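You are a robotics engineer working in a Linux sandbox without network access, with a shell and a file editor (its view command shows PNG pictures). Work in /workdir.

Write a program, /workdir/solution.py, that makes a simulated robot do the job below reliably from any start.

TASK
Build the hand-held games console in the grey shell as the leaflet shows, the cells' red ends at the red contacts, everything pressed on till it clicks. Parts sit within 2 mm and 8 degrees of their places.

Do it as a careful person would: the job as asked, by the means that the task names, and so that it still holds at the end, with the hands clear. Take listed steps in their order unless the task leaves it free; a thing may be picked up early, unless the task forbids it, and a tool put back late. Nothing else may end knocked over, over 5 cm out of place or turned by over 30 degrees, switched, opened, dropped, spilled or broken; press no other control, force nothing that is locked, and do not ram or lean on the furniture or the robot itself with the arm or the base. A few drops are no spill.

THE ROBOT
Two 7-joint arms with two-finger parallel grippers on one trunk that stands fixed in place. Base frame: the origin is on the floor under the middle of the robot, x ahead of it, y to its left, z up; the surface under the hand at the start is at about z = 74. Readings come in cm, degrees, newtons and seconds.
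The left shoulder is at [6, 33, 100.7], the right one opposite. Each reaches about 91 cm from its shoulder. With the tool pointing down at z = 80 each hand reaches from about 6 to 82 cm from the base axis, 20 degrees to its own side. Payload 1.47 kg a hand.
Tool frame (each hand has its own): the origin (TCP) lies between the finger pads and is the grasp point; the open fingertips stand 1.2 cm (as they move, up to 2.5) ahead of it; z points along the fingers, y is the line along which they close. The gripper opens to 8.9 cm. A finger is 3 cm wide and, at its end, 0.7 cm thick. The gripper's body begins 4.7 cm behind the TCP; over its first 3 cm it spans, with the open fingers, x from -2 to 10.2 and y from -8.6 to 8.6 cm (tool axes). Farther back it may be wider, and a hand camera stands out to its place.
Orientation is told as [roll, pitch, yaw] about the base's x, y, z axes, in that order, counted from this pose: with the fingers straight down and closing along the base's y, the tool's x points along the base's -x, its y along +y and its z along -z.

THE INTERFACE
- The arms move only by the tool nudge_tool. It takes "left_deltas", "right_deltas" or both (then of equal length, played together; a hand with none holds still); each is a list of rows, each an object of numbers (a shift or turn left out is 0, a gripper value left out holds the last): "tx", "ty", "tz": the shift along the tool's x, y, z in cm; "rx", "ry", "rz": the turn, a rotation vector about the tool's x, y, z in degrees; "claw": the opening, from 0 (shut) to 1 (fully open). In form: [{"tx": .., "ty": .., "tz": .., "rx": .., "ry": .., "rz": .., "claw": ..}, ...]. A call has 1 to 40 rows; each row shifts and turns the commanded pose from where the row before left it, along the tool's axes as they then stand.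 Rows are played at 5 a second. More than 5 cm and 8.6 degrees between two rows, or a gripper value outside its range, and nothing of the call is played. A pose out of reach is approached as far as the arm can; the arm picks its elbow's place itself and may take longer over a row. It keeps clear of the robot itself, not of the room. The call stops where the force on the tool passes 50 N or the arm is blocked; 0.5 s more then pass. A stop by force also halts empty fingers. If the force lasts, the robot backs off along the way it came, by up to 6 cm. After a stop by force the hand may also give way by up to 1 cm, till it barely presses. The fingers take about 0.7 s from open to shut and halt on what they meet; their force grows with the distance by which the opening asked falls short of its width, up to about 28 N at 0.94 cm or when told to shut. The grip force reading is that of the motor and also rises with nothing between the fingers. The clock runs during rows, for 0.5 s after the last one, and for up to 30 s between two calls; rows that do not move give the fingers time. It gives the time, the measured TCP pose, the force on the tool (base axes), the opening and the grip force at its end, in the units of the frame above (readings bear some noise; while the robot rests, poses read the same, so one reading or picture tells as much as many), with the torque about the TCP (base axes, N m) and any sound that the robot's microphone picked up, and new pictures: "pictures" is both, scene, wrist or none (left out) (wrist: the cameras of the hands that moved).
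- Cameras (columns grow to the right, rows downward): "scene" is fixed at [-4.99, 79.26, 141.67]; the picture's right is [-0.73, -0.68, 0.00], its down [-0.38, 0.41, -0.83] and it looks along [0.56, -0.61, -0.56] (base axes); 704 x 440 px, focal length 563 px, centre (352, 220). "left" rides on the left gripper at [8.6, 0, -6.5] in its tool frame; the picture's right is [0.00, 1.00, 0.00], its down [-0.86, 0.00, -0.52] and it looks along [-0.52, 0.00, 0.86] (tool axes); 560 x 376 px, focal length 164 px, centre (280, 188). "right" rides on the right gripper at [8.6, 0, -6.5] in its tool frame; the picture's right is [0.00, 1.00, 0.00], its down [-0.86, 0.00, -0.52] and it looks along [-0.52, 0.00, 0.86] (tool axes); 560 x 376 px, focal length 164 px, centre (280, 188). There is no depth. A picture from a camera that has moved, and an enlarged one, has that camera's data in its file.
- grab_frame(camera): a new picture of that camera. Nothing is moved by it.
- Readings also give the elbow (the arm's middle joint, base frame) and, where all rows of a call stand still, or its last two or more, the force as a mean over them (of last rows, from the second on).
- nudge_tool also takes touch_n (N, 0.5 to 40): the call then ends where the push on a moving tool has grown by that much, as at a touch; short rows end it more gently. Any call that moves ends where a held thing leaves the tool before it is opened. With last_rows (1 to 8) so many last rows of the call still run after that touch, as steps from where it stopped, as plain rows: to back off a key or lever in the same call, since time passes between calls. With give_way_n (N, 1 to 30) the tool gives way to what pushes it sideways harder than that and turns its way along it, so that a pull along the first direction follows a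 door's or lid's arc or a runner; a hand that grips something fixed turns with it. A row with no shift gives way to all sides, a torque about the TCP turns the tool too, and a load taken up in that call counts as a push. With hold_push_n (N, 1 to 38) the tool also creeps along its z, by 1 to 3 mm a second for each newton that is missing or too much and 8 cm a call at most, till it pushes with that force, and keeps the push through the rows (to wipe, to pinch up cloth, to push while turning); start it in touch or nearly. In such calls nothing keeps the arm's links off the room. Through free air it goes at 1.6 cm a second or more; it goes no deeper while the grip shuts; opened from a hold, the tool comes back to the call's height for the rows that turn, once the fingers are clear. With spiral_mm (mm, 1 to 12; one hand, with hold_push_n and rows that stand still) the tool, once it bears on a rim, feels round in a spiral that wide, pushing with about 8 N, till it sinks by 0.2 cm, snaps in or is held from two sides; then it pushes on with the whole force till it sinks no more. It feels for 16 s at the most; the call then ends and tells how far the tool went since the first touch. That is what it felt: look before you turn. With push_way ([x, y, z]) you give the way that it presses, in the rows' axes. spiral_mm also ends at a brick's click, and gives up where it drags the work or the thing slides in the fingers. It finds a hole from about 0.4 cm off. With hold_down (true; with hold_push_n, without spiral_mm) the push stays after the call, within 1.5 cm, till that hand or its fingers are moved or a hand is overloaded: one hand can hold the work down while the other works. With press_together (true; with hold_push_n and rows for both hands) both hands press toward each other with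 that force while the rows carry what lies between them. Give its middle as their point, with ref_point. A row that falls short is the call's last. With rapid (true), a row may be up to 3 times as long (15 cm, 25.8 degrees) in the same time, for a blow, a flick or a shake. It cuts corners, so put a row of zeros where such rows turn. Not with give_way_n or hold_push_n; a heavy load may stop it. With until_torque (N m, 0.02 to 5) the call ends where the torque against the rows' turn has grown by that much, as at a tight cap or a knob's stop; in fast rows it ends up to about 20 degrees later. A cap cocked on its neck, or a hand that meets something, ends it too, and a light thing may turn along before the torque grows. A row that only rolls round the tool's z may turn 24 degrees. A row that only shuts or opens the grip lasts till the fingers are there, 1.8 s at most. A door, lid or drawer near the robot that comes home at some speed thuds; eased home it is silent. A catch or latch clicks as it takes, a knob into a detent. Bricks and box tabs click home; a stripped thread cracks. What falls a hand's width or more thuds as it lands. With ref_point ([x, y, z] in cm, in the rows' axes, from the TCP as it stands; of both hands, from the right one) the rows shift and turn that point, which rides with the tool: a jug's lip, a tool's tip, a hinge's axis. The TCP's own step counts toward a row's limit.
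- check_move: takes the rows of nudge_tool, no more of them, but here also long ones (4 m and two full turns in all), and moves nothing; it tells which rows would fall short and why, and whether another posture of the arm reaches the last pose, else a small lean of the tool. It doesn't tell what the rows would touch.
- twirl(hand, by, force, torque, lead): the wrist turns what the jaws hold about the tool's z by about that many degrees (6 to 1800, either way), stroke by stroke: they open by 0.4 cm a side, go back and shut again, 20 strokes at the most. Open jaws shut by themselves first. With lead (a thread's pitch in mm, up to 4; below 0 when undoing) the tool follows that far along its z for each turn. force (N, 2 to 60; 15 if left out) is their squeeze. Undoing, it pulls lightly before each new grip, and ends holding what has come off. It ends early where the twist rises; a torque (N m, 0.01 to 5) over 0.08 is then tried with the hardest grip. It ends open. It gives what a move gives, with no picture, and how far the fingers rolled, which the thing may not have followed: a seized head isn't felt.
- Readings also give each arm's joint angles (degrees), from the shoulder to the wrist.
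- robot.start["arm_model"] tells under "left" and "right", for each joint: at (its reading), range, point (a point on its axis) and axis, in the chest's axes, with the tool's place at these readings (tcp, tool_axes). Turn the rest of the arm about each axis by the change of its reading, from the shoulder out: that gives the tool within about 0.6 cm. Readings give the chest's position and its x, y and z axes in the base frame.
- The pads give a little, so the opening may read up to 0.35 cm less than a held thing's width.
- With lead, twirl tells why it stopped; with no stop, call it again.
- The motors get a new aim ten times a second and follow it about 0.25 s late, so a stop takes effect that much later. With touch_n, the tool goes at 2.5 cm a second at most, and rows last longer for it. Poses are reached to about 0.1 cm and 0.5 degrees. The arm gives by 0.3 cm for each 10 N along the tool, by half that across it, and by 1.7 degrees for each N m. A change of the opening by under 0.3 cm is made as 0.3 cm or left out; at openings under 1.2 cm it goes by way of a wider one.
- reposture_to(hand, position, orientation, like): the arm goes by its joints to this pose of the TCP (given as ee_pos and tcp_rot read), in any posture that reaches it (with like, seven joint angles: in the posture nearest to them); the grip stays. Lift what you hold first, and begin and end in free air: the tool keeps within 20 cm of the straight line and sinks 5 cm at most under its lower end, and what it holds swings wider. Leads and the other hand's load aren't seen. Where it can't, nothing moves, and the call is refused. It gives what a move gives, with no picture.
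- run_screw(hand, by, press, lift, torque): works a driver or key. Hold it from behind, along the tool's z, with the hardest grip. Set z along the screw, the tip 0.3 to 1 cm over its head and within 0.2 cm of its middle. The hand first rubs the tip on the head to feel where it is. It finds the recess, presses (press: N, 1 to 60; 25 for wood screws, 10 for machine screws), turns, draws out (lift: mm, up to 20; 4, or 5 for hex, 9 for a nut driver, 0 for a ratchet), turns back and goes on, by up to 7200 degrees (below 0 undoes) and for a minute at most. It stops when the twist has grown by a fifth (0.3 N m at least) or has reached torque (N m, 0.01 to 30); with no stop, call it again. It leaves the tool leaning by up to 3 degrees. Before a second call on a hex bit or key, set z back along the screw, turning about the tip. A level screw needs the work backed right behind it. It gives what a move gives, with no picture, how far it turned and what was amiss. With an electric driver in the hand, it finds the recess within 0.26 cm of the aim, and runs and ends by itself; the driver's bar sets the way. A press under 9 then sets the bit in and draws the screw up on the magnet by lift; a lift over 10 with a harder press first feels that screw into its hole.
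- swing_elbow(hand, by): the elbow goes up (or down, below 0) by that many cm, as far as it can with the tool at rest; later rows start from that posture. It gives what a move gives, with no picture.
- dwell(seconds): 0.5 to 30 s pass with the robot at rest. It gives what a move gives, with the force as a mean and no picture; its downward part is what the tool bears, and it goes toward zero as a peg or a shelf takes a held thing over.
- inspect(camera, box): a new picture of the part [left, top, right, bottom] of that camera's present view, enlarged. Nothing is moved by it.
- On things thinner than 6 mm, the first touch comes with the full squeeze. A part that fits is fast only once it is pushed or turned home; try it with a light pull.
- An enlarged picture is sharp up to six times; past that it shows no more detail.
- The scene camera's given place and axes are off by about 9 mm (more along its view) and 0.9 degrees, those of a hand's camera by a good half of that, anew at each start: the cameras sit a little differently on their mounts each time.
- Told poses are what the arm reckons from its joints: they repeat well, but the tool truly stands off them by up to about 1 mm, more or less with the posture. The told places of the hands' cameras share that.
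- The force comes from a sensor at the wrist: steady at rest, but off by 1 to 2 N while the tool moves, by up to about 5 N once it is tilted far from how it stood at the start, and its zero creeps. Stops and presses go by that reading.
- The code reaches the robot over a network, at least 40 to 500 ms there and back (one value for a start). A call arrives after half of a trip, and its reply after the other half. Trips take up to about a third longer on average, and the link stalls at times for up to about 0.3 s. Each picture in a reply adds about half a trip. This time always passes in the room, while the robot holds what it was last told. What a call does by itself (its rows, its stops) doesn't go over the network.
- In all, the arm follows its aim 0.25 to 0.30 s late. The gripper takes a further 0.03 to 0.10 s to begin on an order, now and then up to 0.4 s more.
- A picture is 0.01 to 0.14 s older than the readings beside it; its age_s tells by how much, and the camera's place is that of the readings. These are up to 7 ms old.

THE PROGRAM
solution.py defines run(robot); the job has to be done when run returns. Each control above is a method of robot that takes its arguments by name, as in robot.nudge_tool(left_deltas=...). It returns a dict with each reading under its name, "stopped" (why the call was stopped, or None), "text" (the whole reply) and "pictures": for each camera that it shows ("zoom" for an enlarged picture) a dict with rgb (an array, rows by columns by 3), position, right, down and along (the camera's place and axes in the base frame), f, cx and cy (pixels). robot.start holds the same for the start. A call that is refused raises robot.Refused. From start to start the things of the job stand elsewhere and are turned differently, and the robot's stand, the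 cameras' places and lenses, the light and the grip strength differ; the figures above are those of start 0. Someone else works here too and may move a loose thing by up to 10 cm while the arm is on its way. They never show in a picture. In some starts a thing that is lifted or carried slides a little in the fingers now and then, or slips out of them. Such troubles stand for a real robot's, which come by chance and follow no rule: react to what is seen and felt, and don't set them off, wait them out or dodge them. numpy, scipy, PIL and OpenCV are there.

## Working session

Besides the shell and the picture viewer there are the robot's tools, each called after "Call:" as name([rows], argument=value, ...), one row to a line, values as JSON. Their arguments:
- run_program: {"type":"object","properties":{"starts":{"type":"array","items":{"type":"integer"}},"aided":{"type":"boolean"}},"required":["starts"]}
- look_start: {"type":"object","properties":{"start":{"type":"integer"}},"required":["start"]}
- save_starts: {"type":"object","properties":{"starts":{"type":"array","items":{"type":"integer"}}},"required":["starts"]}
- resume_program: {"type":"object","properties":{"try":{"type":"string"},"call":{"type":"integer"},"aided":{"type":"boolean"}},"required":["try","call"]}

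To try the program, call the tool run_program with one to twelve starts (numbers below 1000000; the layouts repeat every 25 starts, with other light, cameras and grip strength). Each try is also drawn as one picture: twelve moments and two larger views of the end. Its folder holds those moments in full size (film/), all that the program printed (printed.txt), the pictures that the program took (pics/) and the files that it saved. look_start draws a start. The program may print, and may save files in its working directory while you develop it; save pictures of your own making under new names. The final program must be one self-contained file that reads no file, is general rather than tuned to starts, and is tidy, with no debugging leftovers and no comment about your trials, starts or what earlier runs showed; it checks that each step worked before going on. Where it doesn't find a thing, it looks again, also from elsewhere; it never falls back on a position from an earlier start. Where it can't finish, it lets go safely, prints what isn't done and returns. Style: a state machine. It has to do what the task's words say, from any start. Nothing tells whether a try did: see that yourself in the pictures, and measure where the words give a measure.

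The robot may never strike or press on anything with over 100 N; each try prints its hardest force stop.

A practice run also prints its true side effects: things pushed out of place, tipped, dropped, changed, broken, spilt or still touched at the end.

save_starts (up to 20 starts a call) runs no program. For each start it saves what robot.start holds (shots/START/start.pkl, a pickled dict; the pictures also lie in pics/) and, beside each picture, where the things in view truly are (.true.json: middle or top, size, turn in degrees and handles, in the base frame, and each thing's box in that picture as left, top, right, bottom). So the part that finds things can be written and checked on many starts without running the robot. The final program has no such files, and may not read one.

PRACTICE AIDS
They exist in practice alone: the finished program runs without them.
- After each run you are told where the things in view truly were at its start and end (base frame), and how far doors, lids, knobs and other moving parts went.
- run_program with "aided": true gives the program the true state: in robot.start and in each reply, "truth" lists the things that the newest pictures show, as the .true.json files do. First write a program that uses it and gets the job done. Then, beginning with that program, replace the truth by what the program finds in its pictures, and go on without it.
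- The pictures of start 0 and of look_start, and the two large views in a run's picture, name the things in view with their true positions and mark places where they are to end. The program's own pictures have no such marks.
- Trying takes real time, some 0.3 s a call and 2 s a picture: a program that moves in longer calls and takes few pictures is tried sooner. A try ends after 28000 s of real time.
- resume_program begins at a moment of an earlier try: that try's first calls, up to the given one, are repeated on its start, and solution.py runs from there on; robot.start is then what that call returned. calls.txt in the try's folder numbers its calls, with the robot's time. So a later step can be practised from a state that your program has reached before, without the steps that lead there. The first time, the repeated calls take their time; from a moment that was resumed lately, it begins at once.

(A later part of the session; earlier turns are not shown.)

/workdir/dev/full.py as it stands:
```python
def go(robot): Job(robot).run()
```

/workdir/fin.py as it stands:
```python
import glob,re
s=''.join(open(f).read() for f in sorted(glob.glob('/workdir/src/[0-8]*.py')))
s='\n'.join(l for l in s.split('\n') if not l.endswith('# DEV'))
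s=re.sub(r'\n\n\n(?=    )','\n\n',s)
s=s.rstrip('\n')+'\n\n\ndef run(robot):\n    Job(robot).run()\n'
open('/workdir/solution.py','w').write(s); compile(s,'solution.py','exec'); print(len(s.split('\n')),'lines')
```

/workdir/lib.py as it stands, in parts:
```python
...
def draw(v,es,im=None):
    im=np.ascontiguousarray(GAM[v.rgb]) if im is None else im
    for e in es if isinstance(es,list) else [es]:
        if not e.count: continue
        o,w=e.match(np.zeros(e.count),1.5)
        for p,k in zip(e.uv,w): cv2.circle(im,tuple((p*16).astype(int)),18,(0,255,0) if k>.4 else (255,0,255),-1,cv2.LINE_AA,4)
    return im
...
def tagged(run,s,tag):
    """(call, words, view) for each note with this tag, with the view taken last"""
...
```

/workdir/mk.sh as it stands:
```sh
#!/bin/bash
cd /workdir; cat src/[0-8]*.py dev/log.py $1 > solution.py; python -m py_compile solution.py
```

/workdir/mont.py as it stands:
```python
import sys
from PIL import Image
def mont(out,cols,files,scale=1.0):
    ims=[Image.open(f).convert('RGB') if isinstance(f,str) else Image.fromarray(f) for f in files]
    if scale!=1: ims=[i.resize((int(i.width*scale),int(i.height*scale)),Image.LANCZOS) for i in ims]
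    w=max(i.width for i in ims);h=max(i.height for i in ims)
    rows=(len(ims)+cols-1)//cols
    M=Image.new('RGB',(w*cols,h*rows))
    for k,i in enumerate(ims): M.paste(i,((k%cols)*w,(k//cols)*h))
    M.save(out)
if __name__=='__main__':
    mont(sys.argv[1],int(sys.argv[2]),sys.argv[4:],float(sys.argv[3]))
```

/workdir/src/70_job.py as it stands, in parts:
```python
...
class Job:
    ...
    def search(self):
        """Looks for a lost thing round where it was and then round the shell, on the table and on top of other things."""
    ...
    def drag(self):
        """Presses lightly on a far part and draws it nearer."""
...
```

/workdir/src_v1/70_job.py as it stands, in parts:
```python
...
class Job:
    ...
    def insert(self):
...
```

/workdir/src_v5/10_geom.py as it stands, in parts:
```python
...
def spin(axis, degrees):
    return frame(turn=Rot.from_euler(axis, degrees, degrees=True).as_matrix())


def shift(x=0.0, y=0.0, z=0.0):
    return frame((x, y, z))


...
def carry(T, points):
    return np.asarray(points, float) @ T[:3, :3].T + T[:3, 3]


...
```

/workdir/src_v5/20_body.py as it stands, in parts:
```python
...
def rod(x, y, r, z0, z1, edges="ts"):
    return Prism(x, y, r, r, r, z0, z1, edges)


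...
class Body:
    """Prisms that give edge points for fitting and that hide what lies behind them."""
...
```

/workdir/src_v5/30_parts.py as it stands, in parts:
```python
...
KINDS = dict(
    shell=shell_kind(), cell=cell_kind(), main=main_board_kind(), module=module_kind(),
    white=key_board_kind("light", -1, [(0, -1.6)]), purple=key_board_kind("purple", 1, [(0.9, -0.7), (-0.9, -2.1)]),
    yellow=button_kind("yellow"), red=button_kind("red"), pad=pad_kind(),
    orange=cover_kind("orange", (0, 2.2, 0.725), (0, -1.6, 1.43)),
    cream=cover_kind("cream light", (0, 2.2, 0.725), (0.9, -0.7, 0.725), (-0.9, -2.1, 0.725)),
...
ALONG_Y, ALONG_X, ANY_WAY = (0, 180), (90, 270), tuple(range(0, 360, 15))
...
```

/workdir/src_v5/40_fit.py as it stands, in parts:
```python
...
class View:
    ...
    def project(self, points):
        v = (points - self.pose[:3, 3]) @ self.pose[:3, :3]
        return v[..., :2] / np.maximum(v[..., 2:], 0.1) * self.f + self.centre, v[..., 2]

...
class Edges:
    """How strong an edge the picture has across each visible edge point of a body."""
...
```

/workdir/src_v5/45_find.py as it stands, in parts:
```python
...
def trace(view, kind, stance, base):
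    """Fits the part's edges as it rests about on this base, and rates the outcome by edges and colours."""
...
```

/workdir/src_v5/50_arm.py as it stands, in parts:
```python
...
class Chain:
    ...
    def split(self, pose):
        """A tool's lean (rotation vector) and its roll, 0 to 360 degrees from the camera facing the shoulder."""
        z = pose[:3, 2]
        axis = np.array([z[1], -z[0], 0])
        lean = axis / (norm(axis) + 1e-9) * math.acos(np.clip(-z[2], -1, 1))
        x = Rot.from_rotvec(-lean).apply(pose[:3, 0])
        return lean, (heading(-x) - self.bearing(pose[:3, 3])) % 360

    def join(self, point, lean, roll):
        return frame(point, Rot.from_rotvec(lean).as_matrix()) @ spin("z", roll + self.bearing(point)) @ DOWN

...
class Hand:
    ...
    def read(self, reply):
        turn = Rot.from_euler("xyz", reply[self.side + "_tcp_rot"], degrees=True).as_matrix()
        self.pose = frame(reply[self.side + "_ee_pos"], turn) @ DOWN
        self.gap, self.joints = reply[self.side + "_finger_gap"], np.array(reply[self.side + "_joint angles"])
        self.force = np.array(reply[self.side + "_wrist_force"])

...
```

```bash
cd /workdir; awk '{printf "%s:%s:%s ",$1,int($2),substr($4,1,1)}' runs/028_start48/calls.txt | cut -c600-; echo; ls runs/028_start48/pics | grep png | tr '\n' ' '
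```

```text
n 76:127:i 77:128:n 78:130:n 79:131:n 80:133:n 81:134:n 82:137:n 83:138:n 84:140:n 85:148:n 86:151:r 87:152:n 88:152:i 89:154:n 90:156:n 91:158:n 92:160:n 93:161:n 94:169:n 95:170:r 96:172:n 97:172:i 98:179:n 99:179:i 100:181:n 101:183:n 102:185:n 103:186:n 104:188:n 105:196:n 106:197:r 107:198:n 108:199:i 109:200:n 110:202:n 111:203:n 112:205:n 113:213:n 114:213:i 115:215:n 116:217:n 117:219:n 118:221:n 119:222:n 120:229:n 121:231:r 122:232:n 123:233:i 124:234:n 125:236:n 126:238:n 127:240:n 128:241:n 129:250:n 130:252:r 131:253:n 132:253:i 133:255:n 134:256:r 135:257:n 136:257:i 137:259:r 138:259:i 139:268:r 140:269:n 141:270:i 142:271:n 143:273:n 144:275:n 145:277:n 146:279:n 147:286:n 148:287:r 149:289:n 150:289:i 151:291:n 152:293:n 153:294:n 154:295:n 155:301:n 156:302:r 157:304:n 158:304:i 159:306:n 160:308:n 161:309:n 162:310:n 163:315:n 164:317:r 165:318:n 166:318:i 167:321:n 168:323:n 169:330:n 170:330:n 171:332:n 172:333:n 173:335:r 174:336:n 175:336:i 176:338:r 177:338:i 178:345:r 179:346:n 180:346:i 181:349:n 182:350:n 183:357:n 184:358:n 185:359:n 186:361:n 187:362:r 188:364:n 189:364:i 190:366:r 191:366:i 192:374:r 193:376:n 194:376:i 195:379:n 196:380:n 197:387:n 198:388:n 199:390:n 200:391:n 201:393:r 202:394:n 203:395:i 204:397:r 205:397:i 206:405:r 207:407:n 208:407:i 209:409:n 210:411:n 211:412:n 212:413:n 213:420:n 214:422:r 215:423:n 216:423:i 217:426:n 218:428:n 219:435:n 220:436:n 221:437:n 222:438:n 223:440:r 224:442:n 225:442:i 226:444:r 227:444:i 228:452:r 229:454:n 230:454:i 231:456:n 232:459:n 233:465:n 234:466:n 235:468:n 236:470:n 237:472:r 238:473:n 239:473:i 240:475:r 241:476:i 242:483:r 243:484:n 244:484:i 245:487:n 246:489:n 247:490:n 248:492:n 249:493:n 250:500:n 251:502:r 252:503:n 253:504:i 254:505:n 255:507:r 256:509:n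 257:509:i 258:510:r 259:510:i 260:518:r 261:520:n 262:520:i 263:522:n 264:523:n 265:524:n 266:526:n 267:533:n 268:535:r 

000_left.png 000_right.png 000_scene.png 004_zoom.png 005_zoom.png 006_zoom.png 008_zoom.png 009_zoom.png 011_zoom.png 012_zoom.png 016_zoom.png 017_zoom.png 018_zoom.png 020_zoom.png 021_zoom.png 024_zoom.png 025_zoom.png 027_zoom.png 029_zoom.png 032_zoom.png 036_zoom.png 055_zoom.png 064_zoom.png 066_zoom.png 081_zoom.png 090_zoom.png 092_zoom.png 107_zoom.png 118_zoom.png 121_zoom.png 131_zoom.png 138_zoom.png 148_zoom.png 158_zoom.png 162_zoom.png 164_zoom.png 168_zoom.png 178_zoom.png 187_zoom.png 196_zoom.png 206_zoom.png 208_zoom.png 211_zoom.png 221_zoom.png 223_zoom.png 227_zoom.png 236_zoom.png 239_zoom.png 242_zoom.png 251_zoom.png 260_zoom.png 263_zoom.png 266_zoom.png 276_zoom.png 278_zoom.png 281_zoom.png 291_zoom.png 295_zoom.png 297_zoom.png 301_zoom.png 
```

View /workdir/runs/028_start48/film.png

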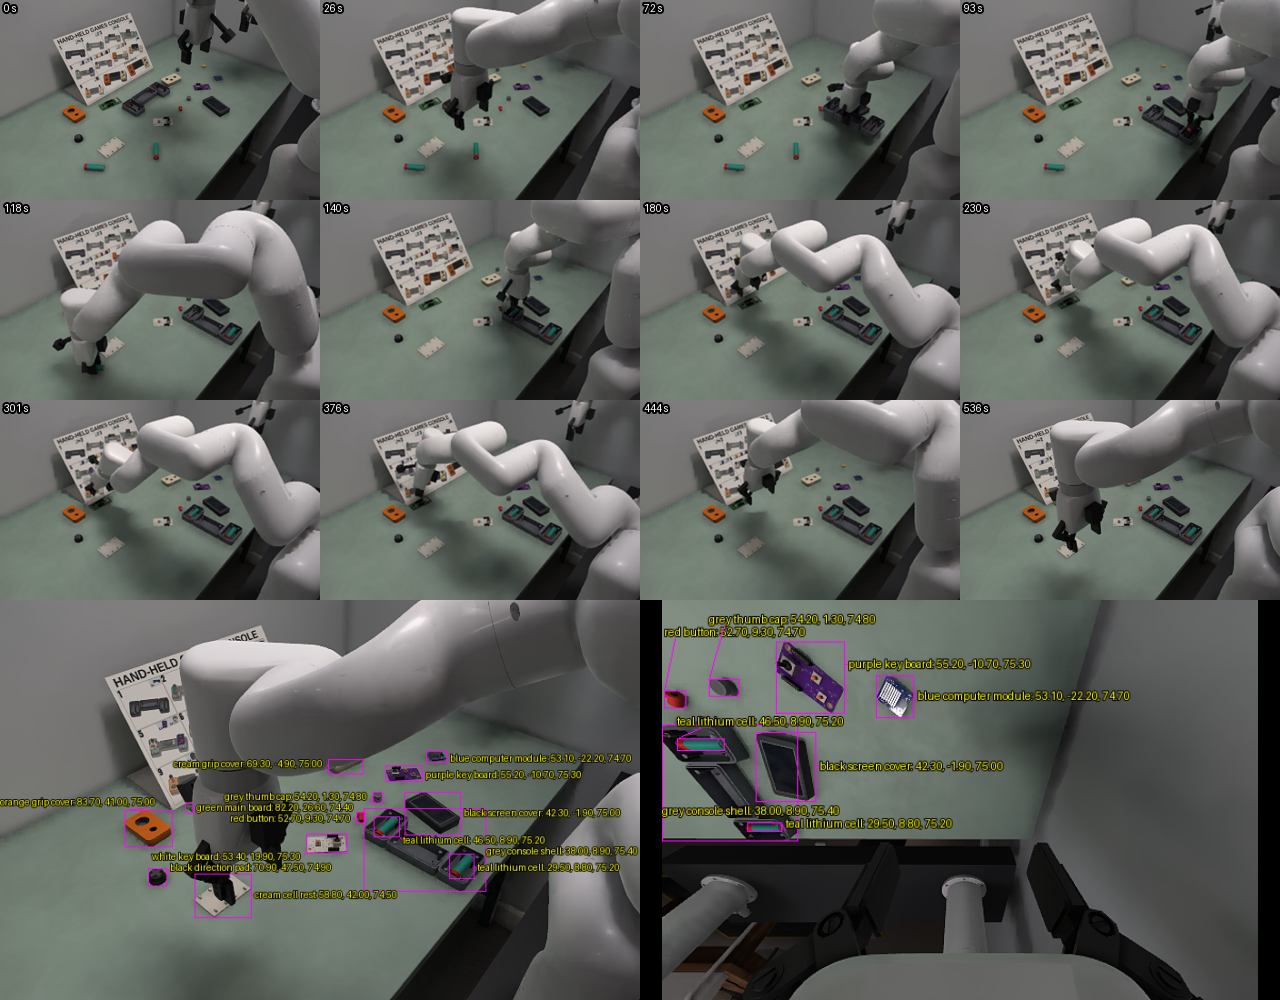

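```bash
cd /workdir && P=runs/028_start48/pics; python mont.py v/a48.png 3 0.75 $P/107_zoom.png $P/118_zoom.png $P/121_zoom.png $P/131_zoom.png $P/138_zoom.png $P/148_zoom.png $P/158_zoom.png $P/168_zoom.png $P/196_zoom.png; ./mk.sh dev/full.py
```

```text
(no output)
```

View /workdir/v/a48.png

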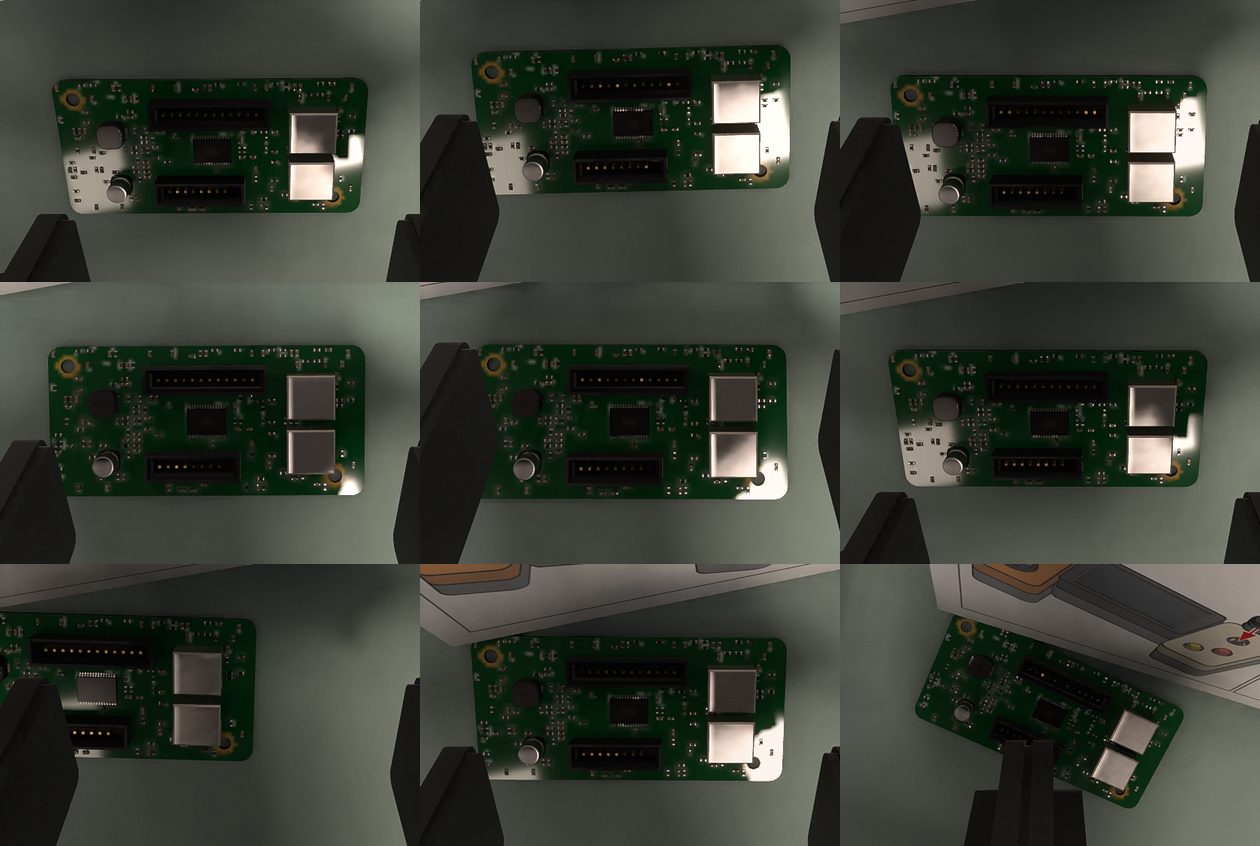

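Call:
run_program(starts=[48,73], aided=true)

```text
start 48: the program ran to its end; ended at 502 s after 267 calls; force stops 0; side effects: none; picture: runs/029_start48/film.png
truly, at the start (base frame, cm): grey console shell middle [67.9, 13.8, 75.4], turned -89.0 degrees; green main board middle [78.5, 26.3, 74.4], turned -102.0 degrees; white key board middle [53.4, 19.9, 75.3], turned 134.0 degrees; purple key board middle [55.2, -10.7, 75.3], turned -43.0 degrees; teal lithium cell middle [55.9, 51.4, 74.9], turned -54.0 degrees; teal lithium cell middle [45.2, 33.1, 74.9], turned 44.0 degrees; blue computer module middle [53.1, -22.2, 74.7], turned 52.0 degrees; black direction pad middle [70.9, 47.5, 74.9], turned 94.0 degrees; red button middle [52.7, 9.3, 74.7], turned 137.0 degrees; yellow button middle [65.0, -26.8, 74.7], turned 51.0 degrees; orange grip cover middle [83.7, 41.0, 75.0], turned 92.0 degrees; cream grip cover middle [69.3, -4.9, 75.0], turned 169.0 degrees; black screen cover middle [42.3, -1.9, 75.0], turned 165.0 degrees; grey thumb cap middle [54.2, 1.3, 74.8], turned -49.0 degrees; grey thumb cap middle [73.3, -14.9, 74.8], turned -139.0 degrees; cream cell rest middle [58.8, 42.0, 74.5], turned -90.0 degrees
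truly, at the end (base frame, cm): grey console shell middle [38.0, 8.8, 75.4], turned 0.0 degrees; green main board middle [81.8, 32.0, 74.4], turned -108.0 degrees; white key board middle [53.4, 19.9, 75.3], turned 134.0 degrees; purple key board middle [55.2, -10.7, 75.3], turned -43.0 degrees; teal lithium cell middle [46.5, 8.9, 75.2], turned 0.0 degrees; teal lithium cell middle [29.5, 8.8, 75.2], turned 0.0 degrees; blue computer module middle [53.1, -22.2, 74.7], turned 52.0 degrees; black direction pad middle [70.9, 47.5, 74.9], turned 94.0 degrees; red button middle [52.7, 9.3, 74.7], turned 137.0 degrees; yellow button middle [65.0, -26.8, 74.7], turned 51.0 degrees; orange grip cover middle [83.7, 41.0, 75.0], turned 92.0 degrees; cream grip cover middle [69.3, -4.9, 75.0], turned 169.0 degrees; black screen cover middle [42.3, -1.9, 75.0], turned 165.0 degrees; grey thumb cap middle [54.2, 1.3, 74.8], turned -49.0 degrees; grey thumb cap middle [73.3, -14.9, 74.8], turned -139.0 degrees; cream cell rest middle [58.8, 42.0, 74.5], turned -90.0 degrees
Not done: main board, computer module, white key board, purple key board, yellow button, red button, direction pad, orange grip cover, cream grip cover, screen cover, left thumb cap, right thumb cap

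start 73: the program ran to its end; ended at 1421 s after 703 calls; force stops 0; side effects: none; picture: runs/029_start73/film.png
truly, at the start (base frame, cm): grey console shell middle [67.9, 13.8, 75.4], turned -89.0 degrees; green main board middle [78.5, 26.3, 74.4], turned -102.0 degrees; white key board middle [53.4, 19.9, 75.3], turned 134.0 degrees; purple key board middle [55.2, -10.7, 75.3], turned -43.0 degrees; teal lithium cell middle [55.9, 51.4, 74.9], turned -54.0 degrees; teal lithium cell middle [45.2, 33.1, 74.9], turned 44.0 degrees; blue computer module middle [53.1, -22.2, 74.7], turned 52.0 degrees; black direction pad middle [70.9, 47.5, 74.9], turned 94.0 degrees; red button middle [52.7, 9.3, 74.7], turned 137.0 degrees; yellow button middle [65.0, -26.8, 74.7], turned 51.0 degrees; orange grip cover middle [83.7, 41.0, 75.0], turned 92.0 degrees; cream grip cover middle [69.3, -4.9, 75.0], turned 169.0 degrees; black screen cover middle [42.3, -1.9, 75.0], turned 165.0 degrees; grey thumb cap middle [54.2, 1.3, 74.8], turned -49.0 degrees; grey thumb cap middle [73.3, -14.9, 74.8], turned -139.0 degrees; cream cell rest middle [58.8, 42.0, 74.5], turned -90.0 degrees
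truly, at the end (base frame, cm): grey console shell middle [44.9, 14.3, 75.4], turned 99.0 degrees; green main board middle [43.2, 14.0, 76.7], turned 99.0 degrees; white key board middle [46.2, 5.9, 77.6], turned 99.0 degrees; purple key board middle [43.4, 22.7, 77.6], turned 100.0 degrees; teal lithium cell middle [43.5, 22.7, 75.2], turned 100.0 degrees; teal lithium cell middle [46.3, 5.9, 75.3], turned -169.0 degrees; blue computer module middle [43.2, 14.0, 77.2], turned 99.0 degrees; black direction pad middle [47.8, 6.2, 77.7], turned 8.0 degrees; red button middle [44.0, 23.7, 77.7], turned -12.0 degrees; yellow button middle [45.7, 22.2, 77.7], turned -70.0 degrees; orange grip cover middle [46.3, 5.9, 77.3], turned 99.0 degrees; cream grip cover middle [43.5, 22.7, 77.3], turned 100.0 degrees; black screen cover middle [43.2, 14.0, 77.3], turned 99.0 degrees; grey thumb cap middle [44.1, 5.5, 79.1], turned -25.0 degrees; grey thumb cap middle [41.3, 22.4, 79.1], turned -39.0 degrees
The console is built.
```

```bash
cd /workdir; awk '/===== main/{f=1} f' runs/029_start48/calls.log | head -48 | cut -c1-215
```

```text
   > ===== main board stage left 1.7
#85 t152.2 nudge  l n2 [46.46, 8.92, 82.71] [0.4, 0.0, -90.4] F[0.3, -0.4, 0.3] g0.00/21 J3 1 J7 121  rt6.1
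#86 t155.5 repos  l n0 [77.28, 25.75, 82.83] [0.0, 10.1, 168.4] F[0.2, -0.2, 0.2] g0.00/22 J3 1 J7 -6  rt4.2
#87 t156.8 nudge  l n3 [77.32, 25.71, 80.54] [0.0, 10.0, 168.4] F[0.3, -0.3, 0.4] g7.12/0 J3 1 J7 -6  rt1.1
#88 t156.8 inspe {'camera': 'left'} rt0.9
   > relocate main [('u', 0.78, 0.78), ('u', 0.69, 0.65), ('u', 0.78, 0.78), ('u', 0.69, 0.65), ('u', 0.78, 0.78)] [-0.05 -0.04 0.00 | -0.0 0.0 0.1]
#89 t158.9 nudge  l n3 [77.21, 25.71, 79.1] [-0.1, 10.0, 168.9] F[0.3, -0.6, 0.2] g7.12/0 J3 1 J7 -6  rt1.5
#90 t160.9 nudge {'touch_n': 6} l n6 [77.3, 25.78, 76.79] [0.1, 9.9, 168.5] F[0.0, 0.2, 3.7] g7.16/1 J3 1 J7 -6  rt1.9
#91 t162.6 nudge  l n1 [77.51, 25.7, 77.31] [0.4, 10.4, 168.6] F[0.4, -0.5, 8.6] g0.00/22 J3 2 J7 -6  rt2.8
   > GRASP FAILED 0.0 [0.40 0.01 -0.75 | -0.4 0.4 0.0]
#92 t164.5 nudge  l n1 [77.48, 25.69, 77.31] [0.4, 10.4, 168.6] F[0.5, -0.3, 0.1] g7.12/0 J3 2 J7 -6  rt2.2
#93 t166.1 nudge  l n4 [77.21, 25.67, 79.49] [0.1, 10.0, 168.6] F[0.2, -0.2, 0.0] g7.08/0 J3 1 J7 -6  rt1.3
   > choose at 93
   > ===== main board stage left 1.9
#94 t173.1 nudge  l n3 [77.21, 25.74, 82.85] [0.1, 10.1, 168.6] F[0.2, -0.3, 0.2] g7.12/0 J3 1 J7 -6  rt5.6
#95 t174.3 repos  l n0 [79.48, 25.24, 83.02] [0.0, 20.1, 168.5] F[0.3, -0.4, 0.4] g7.12/0 J3 0 J7 -8  rt1.7
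#96 t175.6 nudge  l n3 [79.43, 25.36, 80.62] [0.0, 20.1, 168.5] F[0.3, -0.5, 0.2] g7.12/0 J3 0 J7 -8  rt1.1
#97 t175.6 inspe {'camera': 'left'} rt0.7
   > relocate main [('u', 0.47, 0.31), ('u', 0.43, 0.31), ('u', 0.77, 0.79), ('u', 0.77, 0.79)] [-0.47 0.83 0.00 | -0.0 -0.0 0.6]
   > choose at 97
   > ===== main board stage left 1.9
#98 t184.4 nudge  l n1 [80.34, 25.66, 80.53] [0.1, 19.5, 169.3] F[0.2, -0.4, 0.0] g7.12/0 J3 0 J7 -8  rt5.4
#99 t184.4 inspe {'camera': 'left'} rt1.1
   > relocate main [('u', 0.76, 0.78), ('u', 0.66, 0.64), ('u', 0.76, 0.78), ('u', 0.76, 0.78)] [0.02 -0.04 0.00 | -0.0 -0.0 -0.0]
#100 t186.3 nudge  l n3 [80.34, 25.64, 79.22] [0.0, 20.2, 169.2] F[0.3, -0.4, 0.3] g7.12/0 J3 0 J7 -8  rt1.3
#101 t188.2 nudge {'touch_n': 6} l n6 [80.35, 25.62, 76.83] [-0.2, 20.3, 169.2] F[0.8, -0.5, 2.7] g7.12/1 J3 0 J7 -8  rt1.3
#102 t190.1 nudge  l n1 [80.55, 25.64, 77.33] [-0.3, 20.6, 168.9] F[0.8, -0.4, 7.9] g1.41/28 J3 0 J7 -8  rt1.8
   > GRASP FAILED 1.41 [0.42 -0.06 -0.60 | 0.2 0.6 0.2]
#103 t192.5 nudge  l n1 [80.5, 25.64, 77.3] [-0.2, 20.5, 168.9] F[0.3, -0.3, 0.1] g7.12/0 J3 0 J7 -8  rt2.0
#104 t194.0 nudge  l n4 [80.3, 25.64, 79.56] [-0.2, 19.8, 169.0] F[0.1, -0.5, 0.0] g7.12/0 J3 0 J7 -8  rt0.9
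   > choose at 104
   > ===== main board stage left 3.8
#105 t201.5 nudge  l n3 [80.34, 25.63, 83.03] [-0.2, 19.9, 169.0] F[0.5, -0.3, 0.0] g7.12/0 J3 0 J7 -8  rt4.7
#106 t202.9 repos  l n0 [78.03, 26.1, 83.07] [0.1, 28.2, 169.0] F[0.5, -0.5, 0.1] g7.12/0 J3 0 J7 -12  rt1.7
#107 t205.1 nudge  l n3 [78.0, 26.04, 80.74] [-0.3, 27.7, 169.3] F[0.4, -0.5, 0.3] g7.12/0 J3 -0 J7 -12  rt1.7
#108 t205.1 inspe {'camera': 'left'} rt0.9
   > relocate main [('u', 0.23, 0.21), ('u', 0.34, 0.29), ('u', 0.5, 0.44), ('u', 0.5, 0.44)] [-1.10 0.76 0.00 | -0.0 -0.0 179.7]
   > choose at 108
#109 t206.8 nudge  l n2 [77.93, 26.08, 82.5] [-0.3, 27.7, 169.3] F[0.3, -0.5, 0.1] g7.12/0 J3 -0 J7 -11  rt1.2
#110 t208.3 repos  l n0 [72.02, 22.45, 89.03] [0.0, 9.9, 175.4] F[0.3, -0.3, 0.0] g7.12/0 J3 0 J7 5  rt1.3
#111 t209.4 nudge  l n1 [72.05, 22.44, 89.04] [0.0, 9.8, 175.3] F[0.5, -0.5, 0.1] g8.88/0 J3 0 J7 5  rt0.8
#112 t209.4 inspe {'camera': 'left'} rt0.8
#113 t210.8 repos  l n0 [72.82, 32.38, 89.03] [0.1, 9.9, 175.3] F[0.3, 0.2, 0.3] g8.88/0 J3 -0 J7 -5  rt1.2
#114 t210.8 inspe {'camera': 'left'} rt0.7
   > search level main False upright [80.81 29.72 74.00 | 0.0 -0.0 -101.2]
   > search main False upright [80.81 29.72 74.00 | 0.0 -0.0 -101.2]
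   > choose at 114
   > ===== main board stage left 2.4
```

```bash
cd /workdir && grep "   >" runs/029_start73/calls.log | grep "=====\|DROP\|MISHAP\|FAILED\|PUT\|BACK\|UNSEAT\|ROOM\|SHED\|NOT AT" | cut -c6-80 | uniq -c | awk '{$1=$1};1' | tr '\n' ';' | cut -c1-4200
```

```text
1 ===== shell left;1 DROPPED shell;1 ===== shell left;1 ===== left cell seat left 0.2;2 UNSEATED;1 MAKE ROOM;2 ===== shell left;1 ===== left cell stage left 4.9;1 ===== right cell seat left 1.6;1 UNSEATED;1 ===== main board stage left 1.7;1 GRASP FAILED 0.0 [0.31 -0.10 -0.75 | -0.5 0.4 -0.1];2 ===== main board stage left 1.9;1 GRASP FAILED 1.43 [0.36 -0.01 -0.55 | 0.3 0.2 0.4];1 ===== main board stage left 3.8;1 ===== main board stage left 2.4;1 GRASP FAILED 0.0 [0.34 -0.14 -0.56 | 0.1 0.5 -0.1];1 ===== main board stage left 4.4;1 ===== main board stage left 4.9;1 GRASP FAILED 7.15 [0.31 -0.07 -0.26 | 0.5 -0.0 -0.1];1 ===== main board stage left 5.4;1 GRASP FAILED 0.0 [0.42 -0.06 -0.51 | 0.4 0.5 0.3];1 ===== main board drag left 7.3;1 ===== main board drag left 8.9;1 ===== main board stage left 3.6;1 GRASP FAILED 7.13 [0.28 -0.04 -0.25 | 0.5 0.1 0.1];1 ===== main board drag left 6.1;1 ===== main board seat left 0.5;1 ===== computer module seat right 0.9;1 ===== white key board seat left 0.7;1 ===== white key board stage left 0.6;1 DROPPED white;1 SHED 0.48;1 ===== white key board seat left 1.1;1 ===== purple key board seat left 1.3;1 ===== yellow button stage right 0.0;1 ===== yellow button stage right 0.1;1 ===== yellow button seat left 0.6;2 ===== red button stage left 0.9;1 ===== red button seat left 0.9;1 ===== direction pad seat left 0.7;1 ===== orange grip cover stage left 1.9;1 ===== orange grip cover seat left 0.8;1 ===== cream grip cover stage right 0.3;1 ===== cream grip cover seat left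 0.8;1 PUT ASIDE [56.00 26.00 74.00 | 0.0 0.0 90.0];1 ===== cream grip cover seat left 0.4;1 ===== screen cover stage right 2.3;1 DROPPED screen;1 ===== screen cover seat right 0.9;1 ===== left thumb cap seat right 0.7;1 ===== right thumb cap stage right 0.4;2 ===== right thumb cap seat left 0.6;
```

```bash
cd /workdir && awk '/===== left cell seat/{f=1} /===== main/{f=0} f' runs/029_start73/calls.log | grep -v "repos\|inspe\|choose at\|relocate\|> shell\|> held" | grep "   >\|heard\|hold_push\|stopped" | cut -c1-190 | sed 's/J3 .* J7 [-0-9]*//' | grep -v "upright False\|lying False" | head -60
```

```text
   > ===== left cell seat left 0.2
   > weight cell 0.9
   > low [-0.07 -0.07 1.30 | 0.0 0.0 -0.4]
#76 t155.4 nudge {'touch_n': 3} l n11 [29.49, 9.0, 79.18] [0.1, -0.2, 89.8] F[0.0, -0.1, -0.1] g0.00/21  stopped in row 9 (left hand): the force on the tool changed by as much as 
   > touch [0.02 -0.05 -0.64 | -0.1 -0.2 -0.0]
#77 t157.4 nudge {'hold_push_n': 14} l n5 [29.51, 8.93, 78.28] [0.0, 0.0, 89.8] F[-3.3, 2.0, 15.0] g0.00/22   rt3.0
   > push 14 [0.09 -0.07 0.26 | -0.0 0.0 -0.0]
#78 t159.4 nudge {'hold_push_n': 24} l n5 [29.64, 8.81, 78.27] [0.1, 0.0, 89.8] F[-5.1, 4.6, 24.4] g0.00/21   rt2.5
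   > push 24 [0.21 -0.20 0.27 | -0.1 0.0 -0.0]
#79 t161.3 nudge {'hold_push_n': 34} l n5 [29.68, 8.77, 78.27] [0.0, 0.1, 89.8] F[-6.0, 6.4, 34.0] g0.00/21   rt2.6
   > push 34 [0.25 -0.24 0.27 | 0.0 0.1 -0.0]
   > UNSEATED
   > search level cell True lying [30.29 9.06 74.28 | 0.0 0.0 89.0]
   > search cell False lying [31.05 8.92 74.97 | -0.1 0.2 88.1]
#89 t185.8 nudge {'touch_n': 3} l n12 [30.3, 9.03, 79.02] [0.2, 0.1, 88.9] F[0.1, 0.0, 0.6] g0.00/23  stopped in row 10 (left hand): the force on the tool changed by as much as w
   > touch [0.03 -0.01 -0.48 | -0.2 0.1 0.1]
#90 t187.8 nudge {'hold_push_n': 14} l n5 [30.38, 8.97, 78.29] [0.3, 0.2, 88.9] F[-2.9, 3.3, 15.4] g0.00/23   rt2.5
   > push 14 [0.09 -0.09 0.25 | -0.3 0.2 0.1]
#91 t189.8 nudge {'hold_push_n': 24} l n5 [30.44, 8.9, 78.28] [0.0, 0.2, 89.0] F[-3.0, 4.6, 22.2] g0.00/23   rt2.6
   > push 24 [0.16 -0.15 0.26 | -0.0 0.2 0.0]
#92 t191.8 nudge {'hold_push_n': 34} l n5 [30.47, 8.86, 78.27] [0.1, 0.3, 89.0] F[-5.3, 8.0, 34.1] g0.00/22   rt2.6
   > push 34 [0.19 -0.18 0.27 | -0.1 0.3 0.0]
   > UNSEATED
   > search level cell True lying [30.29 9.06 74.28 | 0.0 0.0 89.0]
   > search cell False lying [31.77 8.67 74.74 | -1.5 1.6 87.4]
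   > MAKE ROOM
   > ===== shell left
   > ===== shell left
   > weight shell 1.5
#113 t240.6 nudge {'touch_n': 3} l n7 [41.31, 15.64, 76.93] [-0.1, -0.2, -80.1] F[0.1, -0.5, -2.1] g5.81/28  stopped in row 7 (left hand): the force on the tool changed by as muc
   > set down at 0.00999999854278144
   > search level cell True lying [31.77 8.67 74.74 | -1.5 1.6 87.4]
   > search cell False lying [44.59 7.58 74.66 | 4.3 0.4 -169.5]
   > ===== left cell stage left 4.9
#126 t271.4 nudge {'touch_n': 6} l n7 [44.29, 7.46, 78.38] [0.1, 2.3, -170.3] F[0.0, 0.0, 0.4] g2.55/1  stopped in row 7 (left hand): the force on the tool changed by as much as wa
#127 t272.8 nudge  l n1 [44.32, 7.42, 78.61] [0.2, 2.3, -170.3] F[0.0, -0.5, 4.2] g0.00/22  heard: snap rt1.6
   > ===== right cell seat left 1.6
   > weight cell 0.6
   > low [-0.02 0.03 1.28 | -0.2 0.1 0.2]
#148 t312.9 nudge {'touch_n': 3} l n12 [41.53, 24.36, 79.13] [-0.2, -0.2, 9.9] F[0.0, -0.3, 0.1] g0.00/21  stopped in row 10 (left hand): the force on the tool changed by as much
   > touch [-0.01 0.06 -0.59 | 0.2 -0.2 -0.1]
#149 t314.8 nudge {'hold_push_n': 14} l n5 [41.63, 24.3, 78.28] [-0.2, -0.5, 9.9] F[-4.3, 0.0, 14.5] g0.00/22   rt2.6
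   > push 14 [-0.09 -0.02 0.26 | 0.2 -0.5 -0.1]
#150 t316.8 nudge {'hold_push_n': 24} l n5 [41.78, 24.25, 78.26] [-0.2, -0.8, 9.8] F[-5.2, 1.1, 22.2] g0.00/21   rt3.2
   > push 24 [-0.23 -0.10 0.28 | 0.2 -0.8 -0.0]
#151 t318.8 nudge {'hold_push_n': 34} l n5 [41.98, 24.25, 78.26] [-0.1, -1.1, 9.8] F[-5.6, 1.6, 29.5] g0.00/22   rt2.7
   > push 34 [-0.43 -0.13 0.28 | 0.1 -1.1 -0.0]
   > UNSEATED
   > search level cell True lying [41.83 23.53 74.28 | 0.0 0.0 -170.2]
   > search cell False lying [41.97 22.82 74.90 | 0.7 -1.3 -168.4]
#161 t345.4 nudge {'touch_n': 3} l n11 [41.79, 23.48, 79.08] [0.0, 0.0, -170.5] F[0.0, -0.4, 0.5] g0.00/22  stopped in row 9 (left hand): the force on the tool changed by as much a
   > touch [-0.04 0.04 -0.54 | -0.0 -0.0 0.3]
#162 t347.4 nudge {'hold_push_n': 14} l n5 [42.04, 23.47, 78.47] [0.1, 0.3, -170.5] F[-3.7, 2.4, 13.2] g0.00/22  heard: snap rt3.2
   > push 14 [0.20 0.09 0.07 | -0.1 0.3 0.3]
```

```bash
cd /workdir
for s in 48 73; do awk '/===== main board drag/{f=1} /===== main board s/{f=0} f' runs/029_start$s/calls.log | grep "touch_n\|hold_push\|search main\|=====" | cut -c1-175 | sed "s/J3 .* J7 [-0-9]*//; s/nudge //" | head -13; echo; done; grep -A16 "===== main board stage" runs/0[12]*/calls.log | grep -v "029_" | grep "GRASP FAILED\|touch_n': 6" | awk '{print $1, $(NF-6), $(NF-5)}' | cut -c6-90 | head -30
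```

```text
   > ===== main board drag left 8.8
#192 t355.6 {'touch_n': 4} l n6 [80.33, 30.44, 78.74] [0.1, 20.0, -160.8] F[0.5, -0.2, 0.5] g0.00/22   rt2.3
#193 t357.7 {'touch_n': 2} l n7 [80.45, 30.5, 77.52] [0.1, 20.0, -160.8] F[0.4, -0.4, 0.5] g0.00/22  stopped in row 7 (left hand): the force on the tool chang
#194 t364.4 {'hold_push_n': 4, 'push_way': [-0.34202014332566855, -0.0016400721862829815, 0.9396911895525637]} l n30 [69.28, 26.43, 76.86] [-0.3, 20.0, -160.4] F[2.3, 0.
   > search main False upright [82.97 32.79 74.00 | 0.0 -0.0 -109.0]
   > ===== main board drag left 9.0
#214 t396.6 {'touch_n': 4} l n6 [82.4, 36.01, 78.57] [0.0, 20.1, -160.2] F[0.7, -0.2, 0.4] g0.00/22   rt2.4
#215 t398.8 {'touch_n': 2} l n8 [82.44, 35.95, 77.43] [-0.3, 19.4, -160.3] F[0.7, -0.1, 0.7] g0.00/22  stopped in row 8 (left hand): the force on the tool cha
#216 t405.5 {'hold_push_n': 4, 'push_way': [-0.33216113188370305, 0.004938679721989081, 0.9432097284847842]} l n30 [71.04, 31.89, 76.86] [0.1, 20.2, -160.1] F[2.7, 0.5, 
   > search main False upright [83.05 32.81 74.00 | -0.0 -0.0 -108.5]
   > ===== main board drag left 10.6
#252 t471.4 {'touch_n': 4} l n6 [82.26, 35.73, 78.15] [0.1, 34.8, -160.1] F[0.8, -0.1, 0.2] g0.00/22   rt2.3
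#253 t473.0 {'touch_n': 2} l n7 [82.24, 35.74, 77.52] [0.1, 34.7, -160.1] F[0.6, -0.3, 0.7] g0.00/22  stopped in row 4 (left hand): the force on the tool chan

   > ===== main board drag left 7.3
   > ===== main board drag left 8.9
#231 t521.2 {'touch_n': 4} l n6 [81.11, 28.34, 78.67] [0.4, 34.8, -143.0] F[-0.1, -0.2, 0.1] g0.00/22   rt2.3
#232 t523.5 {'touch_n': 2} l n7 [81.15, 28.41, 77.6] [0.2, 35.2, -143.1] F[-0.2, -0.2, 0.5] g0.00/22  stopped in row 7 (left hand): the force on the tool chan
#233 t530.5 {'hold_push_n': 4, 'push_way': [-0.5764323161697931, -0.0028523679958163684, 0.8171399200087733]} l n30 [71.58, 21.3, 76.84] [-0.4, 30.2, -143.6] F[0.6, 0.1,
   > search main False upright [80.64 26.90 74.00 | -0.0 0.0 -91.5]
   > ===== main board drag left 6.1
#253 t574.1 {'touch_n': 4} l n6 [80.51, 26.81, 78.5] [-0.1, 19.9, -164.8] F[-0.1, -0.1, 0.2] g0.00/22   rt2.3
#254 t576.9 {'touch_n': 2} l n7 [80.6, 26.9, 77.02] [0.0, 20.0, -164.9] F[-0.2, 0.2, 1.2] g0.00/22  stopped in row 7 (left hand): the force on the tool change
#255 t584.1 {'hold_push_n': 4, 'push_way': [-0.34202014332566855, -0.0, 0.9396926207859083]} l n31 [68.84, 23.72, 76.97] [0.0, 20.0, -164.9] F[1.3, 0.5, 3.2] g0.00/22 J3
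   > search main False upright [68.71 23.98 74.00 | -0.0 -0.0 -74.9]

011_start1/calls.log-#95 0.1] g4.91/0
011_start6/calls.log-#98 0.0] g4.97/0
012_start6/calls.log-#88 0.1] g4.97/0
013_start1/calls.log-#124 0.0] g5.00/0
013_start1/calls.log-#170 0.0] g4.91/0
013_start10/calls.log-#121 -0.1] g4.96/0
013_start10/calls.log- [-0.05 0.01
013_start10/calls.log-#139 -0.2] g5.00/0
013_start10/calls.log- [0.01 0.09
013_start3/calls.log-#141 0.3] g5.00/0
013_start7/calls.log-#129 0.2] g4.93/0
013_start7/calls.log-#168 0.2] g4.96/0
014_start10/calls.log-#124 -0.2] g4.96/0
014_start10/calls.log- [0.11 0.08
014_start10/calls.log-#141 -0.6] g4.88/0
014_start10/calls.log- [-0.02 0.01
014_start10/calls.log-#151 0.3] g4.88/0
014_start10/calls.log- [0.09 0.05
014_start10/calls.log-#168 0.0] g4.96/0
016_start26/calls.log-#182 -0.2] g7.07/0
016_start26/calls.log-#217 -0.3] g5.00/0
016_start27/calls.log-#139 0.2] g4.88/0
016_start30/calls.log-#106 0.2] g4.96/0
016_start30/calls.log- [0.00 -0.01
016_start30/calls.log-#116 0.0] g4.88/0
016_start30/calls.log- [-0.05 -0.05
016_start30/calls.log-#134 -0.4] g4.96/0
016_start30/calls.log- [-0.04 0.05
016_start30/calls.log-#152 4.4] g7.16/1
016_start30/calls.log-#167 3.6] g7.12/1
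```

```bash
cd /workdir && cat > dev/gripstat.py <<'EOF'
import glob,re,collections,sys
R=collections.defaultdict(lambda:[0,0,0,0.])
for f in sorted(glob.glob('runs/*/calls.log')):
    if int(f[5:8])<int(sys.argv[1]): continue
    L=open(f).read().split('\n'); name=None
    for i,l in enumerate(L):
        if '> relocate' in l: name=l.split()[3 if 'perched' in l else 2]+('^' if 'perched' in l else '')
        if "{'touch_n': 6}" in l and name:
            m=re.search(r'\] \[([-\d.]+), ([-\d.]+), [-\d.]+\] F\[.*?, ([-\d.]+)\] g([\d.]+)',l); nxt=' '.join(L[i+1:i+5]); g=re.search(r' g([\d.]+)/',L[i+1])
            bad='GRASP FAILED' in nxt; lean=(float(m[1])**2+float(m[2])**2)**.5
            k=name,round(float(m[4])*2)/2,'lean' if lean>5 else ''
            R[k][0]+=1; R[k][1]+=bad; R[k][2]+=float(m[3])>2.5; R[k][3]=max(R[k][3],lean)
for k in sorted(R): print(*k,'n%d fail%d press%d max%.0f;'%tuple(R[k]),end=' ')
EOF
python dev/gripstat.py 15; python - <<'EOF'
import sys; sys.path.insert(0,'/workdir')
from lib import *
out=[]
for n,w,v in tagged(29,48,'relocate'):
    if w[0]=='main' and len(out)<4:
        t=[t for t in v.truth if 'main' in t['name']][0]; K=KINDS['main']
        s=trace(v,K,'upright',shift(*t['centre'][:2],74)@spin('z',-102+0)); out.append((v,s.base,s.edge))
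print([round(o[2],2) for o in out])
P=[rod(-3.0,0.54,0.42,0.15,0.55,'tb'),rod(-2.95,-1.25,0.33,0.15,0.85,'tb')]
ims=[]
for v,b,e in [out[0],out[2]]:
    im=draw(v,Edges(v,Body(P,0.15),b,0.2)); c=v.project(carry(b,[[-3,-0.3,0.3]]))[0][0].astype(int); ims.append(cv2.resize(im[max(c[1]-70,0):c[1]+70,max(c[0]-70,0):c[0]+70],None,fx=3,fy=3,interpolation=cv2.INTER_CUBIC))
mont('v/c48.png',2,ims)
EOF
```

```text
cap 3.5  n100 fail0 press0 max1; cap 3.5 lean n15 fail0 press0 max28; cap^ 3.5 lean n1 fail0 press0 max16; cell 3.5  n114 fail0 press0 max1; cell 3.5 lean n1 fail0 press0 max21; cell^ 2.5  n1 fail0 press0 max2; cell^ 2.5 lean n1 fail0 press0 max29; cell^ 3.5 lean n2 fail0 press0 max13; cream 7.0  n56 fail0 press0 max1; cream 7.0 lean n8 fail0 press0 max28; cream^ 7.0  n1 fail0 press0 max3; main 5.0  n61 fail1 press0 max0; main 5.0 lean n6 fail0 press0 max28; main 7.0 lean n27 fail20 press18 max41; main^ 5.0  n4 fail1 press0 max3; main^ 5.0 lean n2 fail2 press0 max9; main^ 7.0  n2 fail0 press2 max4; main^ 7.0 lean n1 fail0 press1 max6; module 3.5  n60 fail1 press0 max1; module 5.0 lean n7 fail1 press0 max28; module^ 3.5  n1 fail0 press0 max2; module^ 3.5 lean n1 fail0 press0 max22; orange 7.0  n54 fail0 press0 max0; orange 7.0 lean n29 fail0 press0 max36; orange^ 7.0  n1 fail0 press0 max1; pad 4.0  n64 fail0 press0 max1; pad 4.0 lean n1 fail0 press0 max10; pad 4.5 lean n1 fail0 press0 max14; purple 3.0 lean n3 fail0 press0 max35; purple 5.5  n1 fail0 press0 max0; purple 6.0  n57 fail0 press0 max0; purple 6.0 lean n2 fail0 press0 max28; purple^ 5.5  n1 fail0 press0 max3; purple^ 6.0  n3 fail0 press1 max3; red 2.5  n31 fail0 press0 max0; red 3.0  n24 fail0 press0 max1; red 3.0 lean n58 fail0 press2 max28; screen 7.5  n54 fail0 press0 max0; screen 7.5 lean n17 fail0 press0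 max36; shell 6.5 lean n1 fail0 press0 max35; shell 7.5  n56 fail0 press0 max1; shell 7.5 lean n3 fail0 press0 max10; white 3.0  n1 fail0 press0 max0; white 3.0 lean n5 fail0 press0 max20; white 5.5  n1 fail0 press0 max0; white 6.0  n49 fail0 press0 max1; yellow 2.5  n30 fail0 press0 max1; yellow 3.0  n32 fail0 press0 max0; yellow 3.0 lean n55 fail0 press0 max28; yellow 3.5  n2 fail0 press0 max0; [0.78, 0.79, 0.78, 0.85]
```

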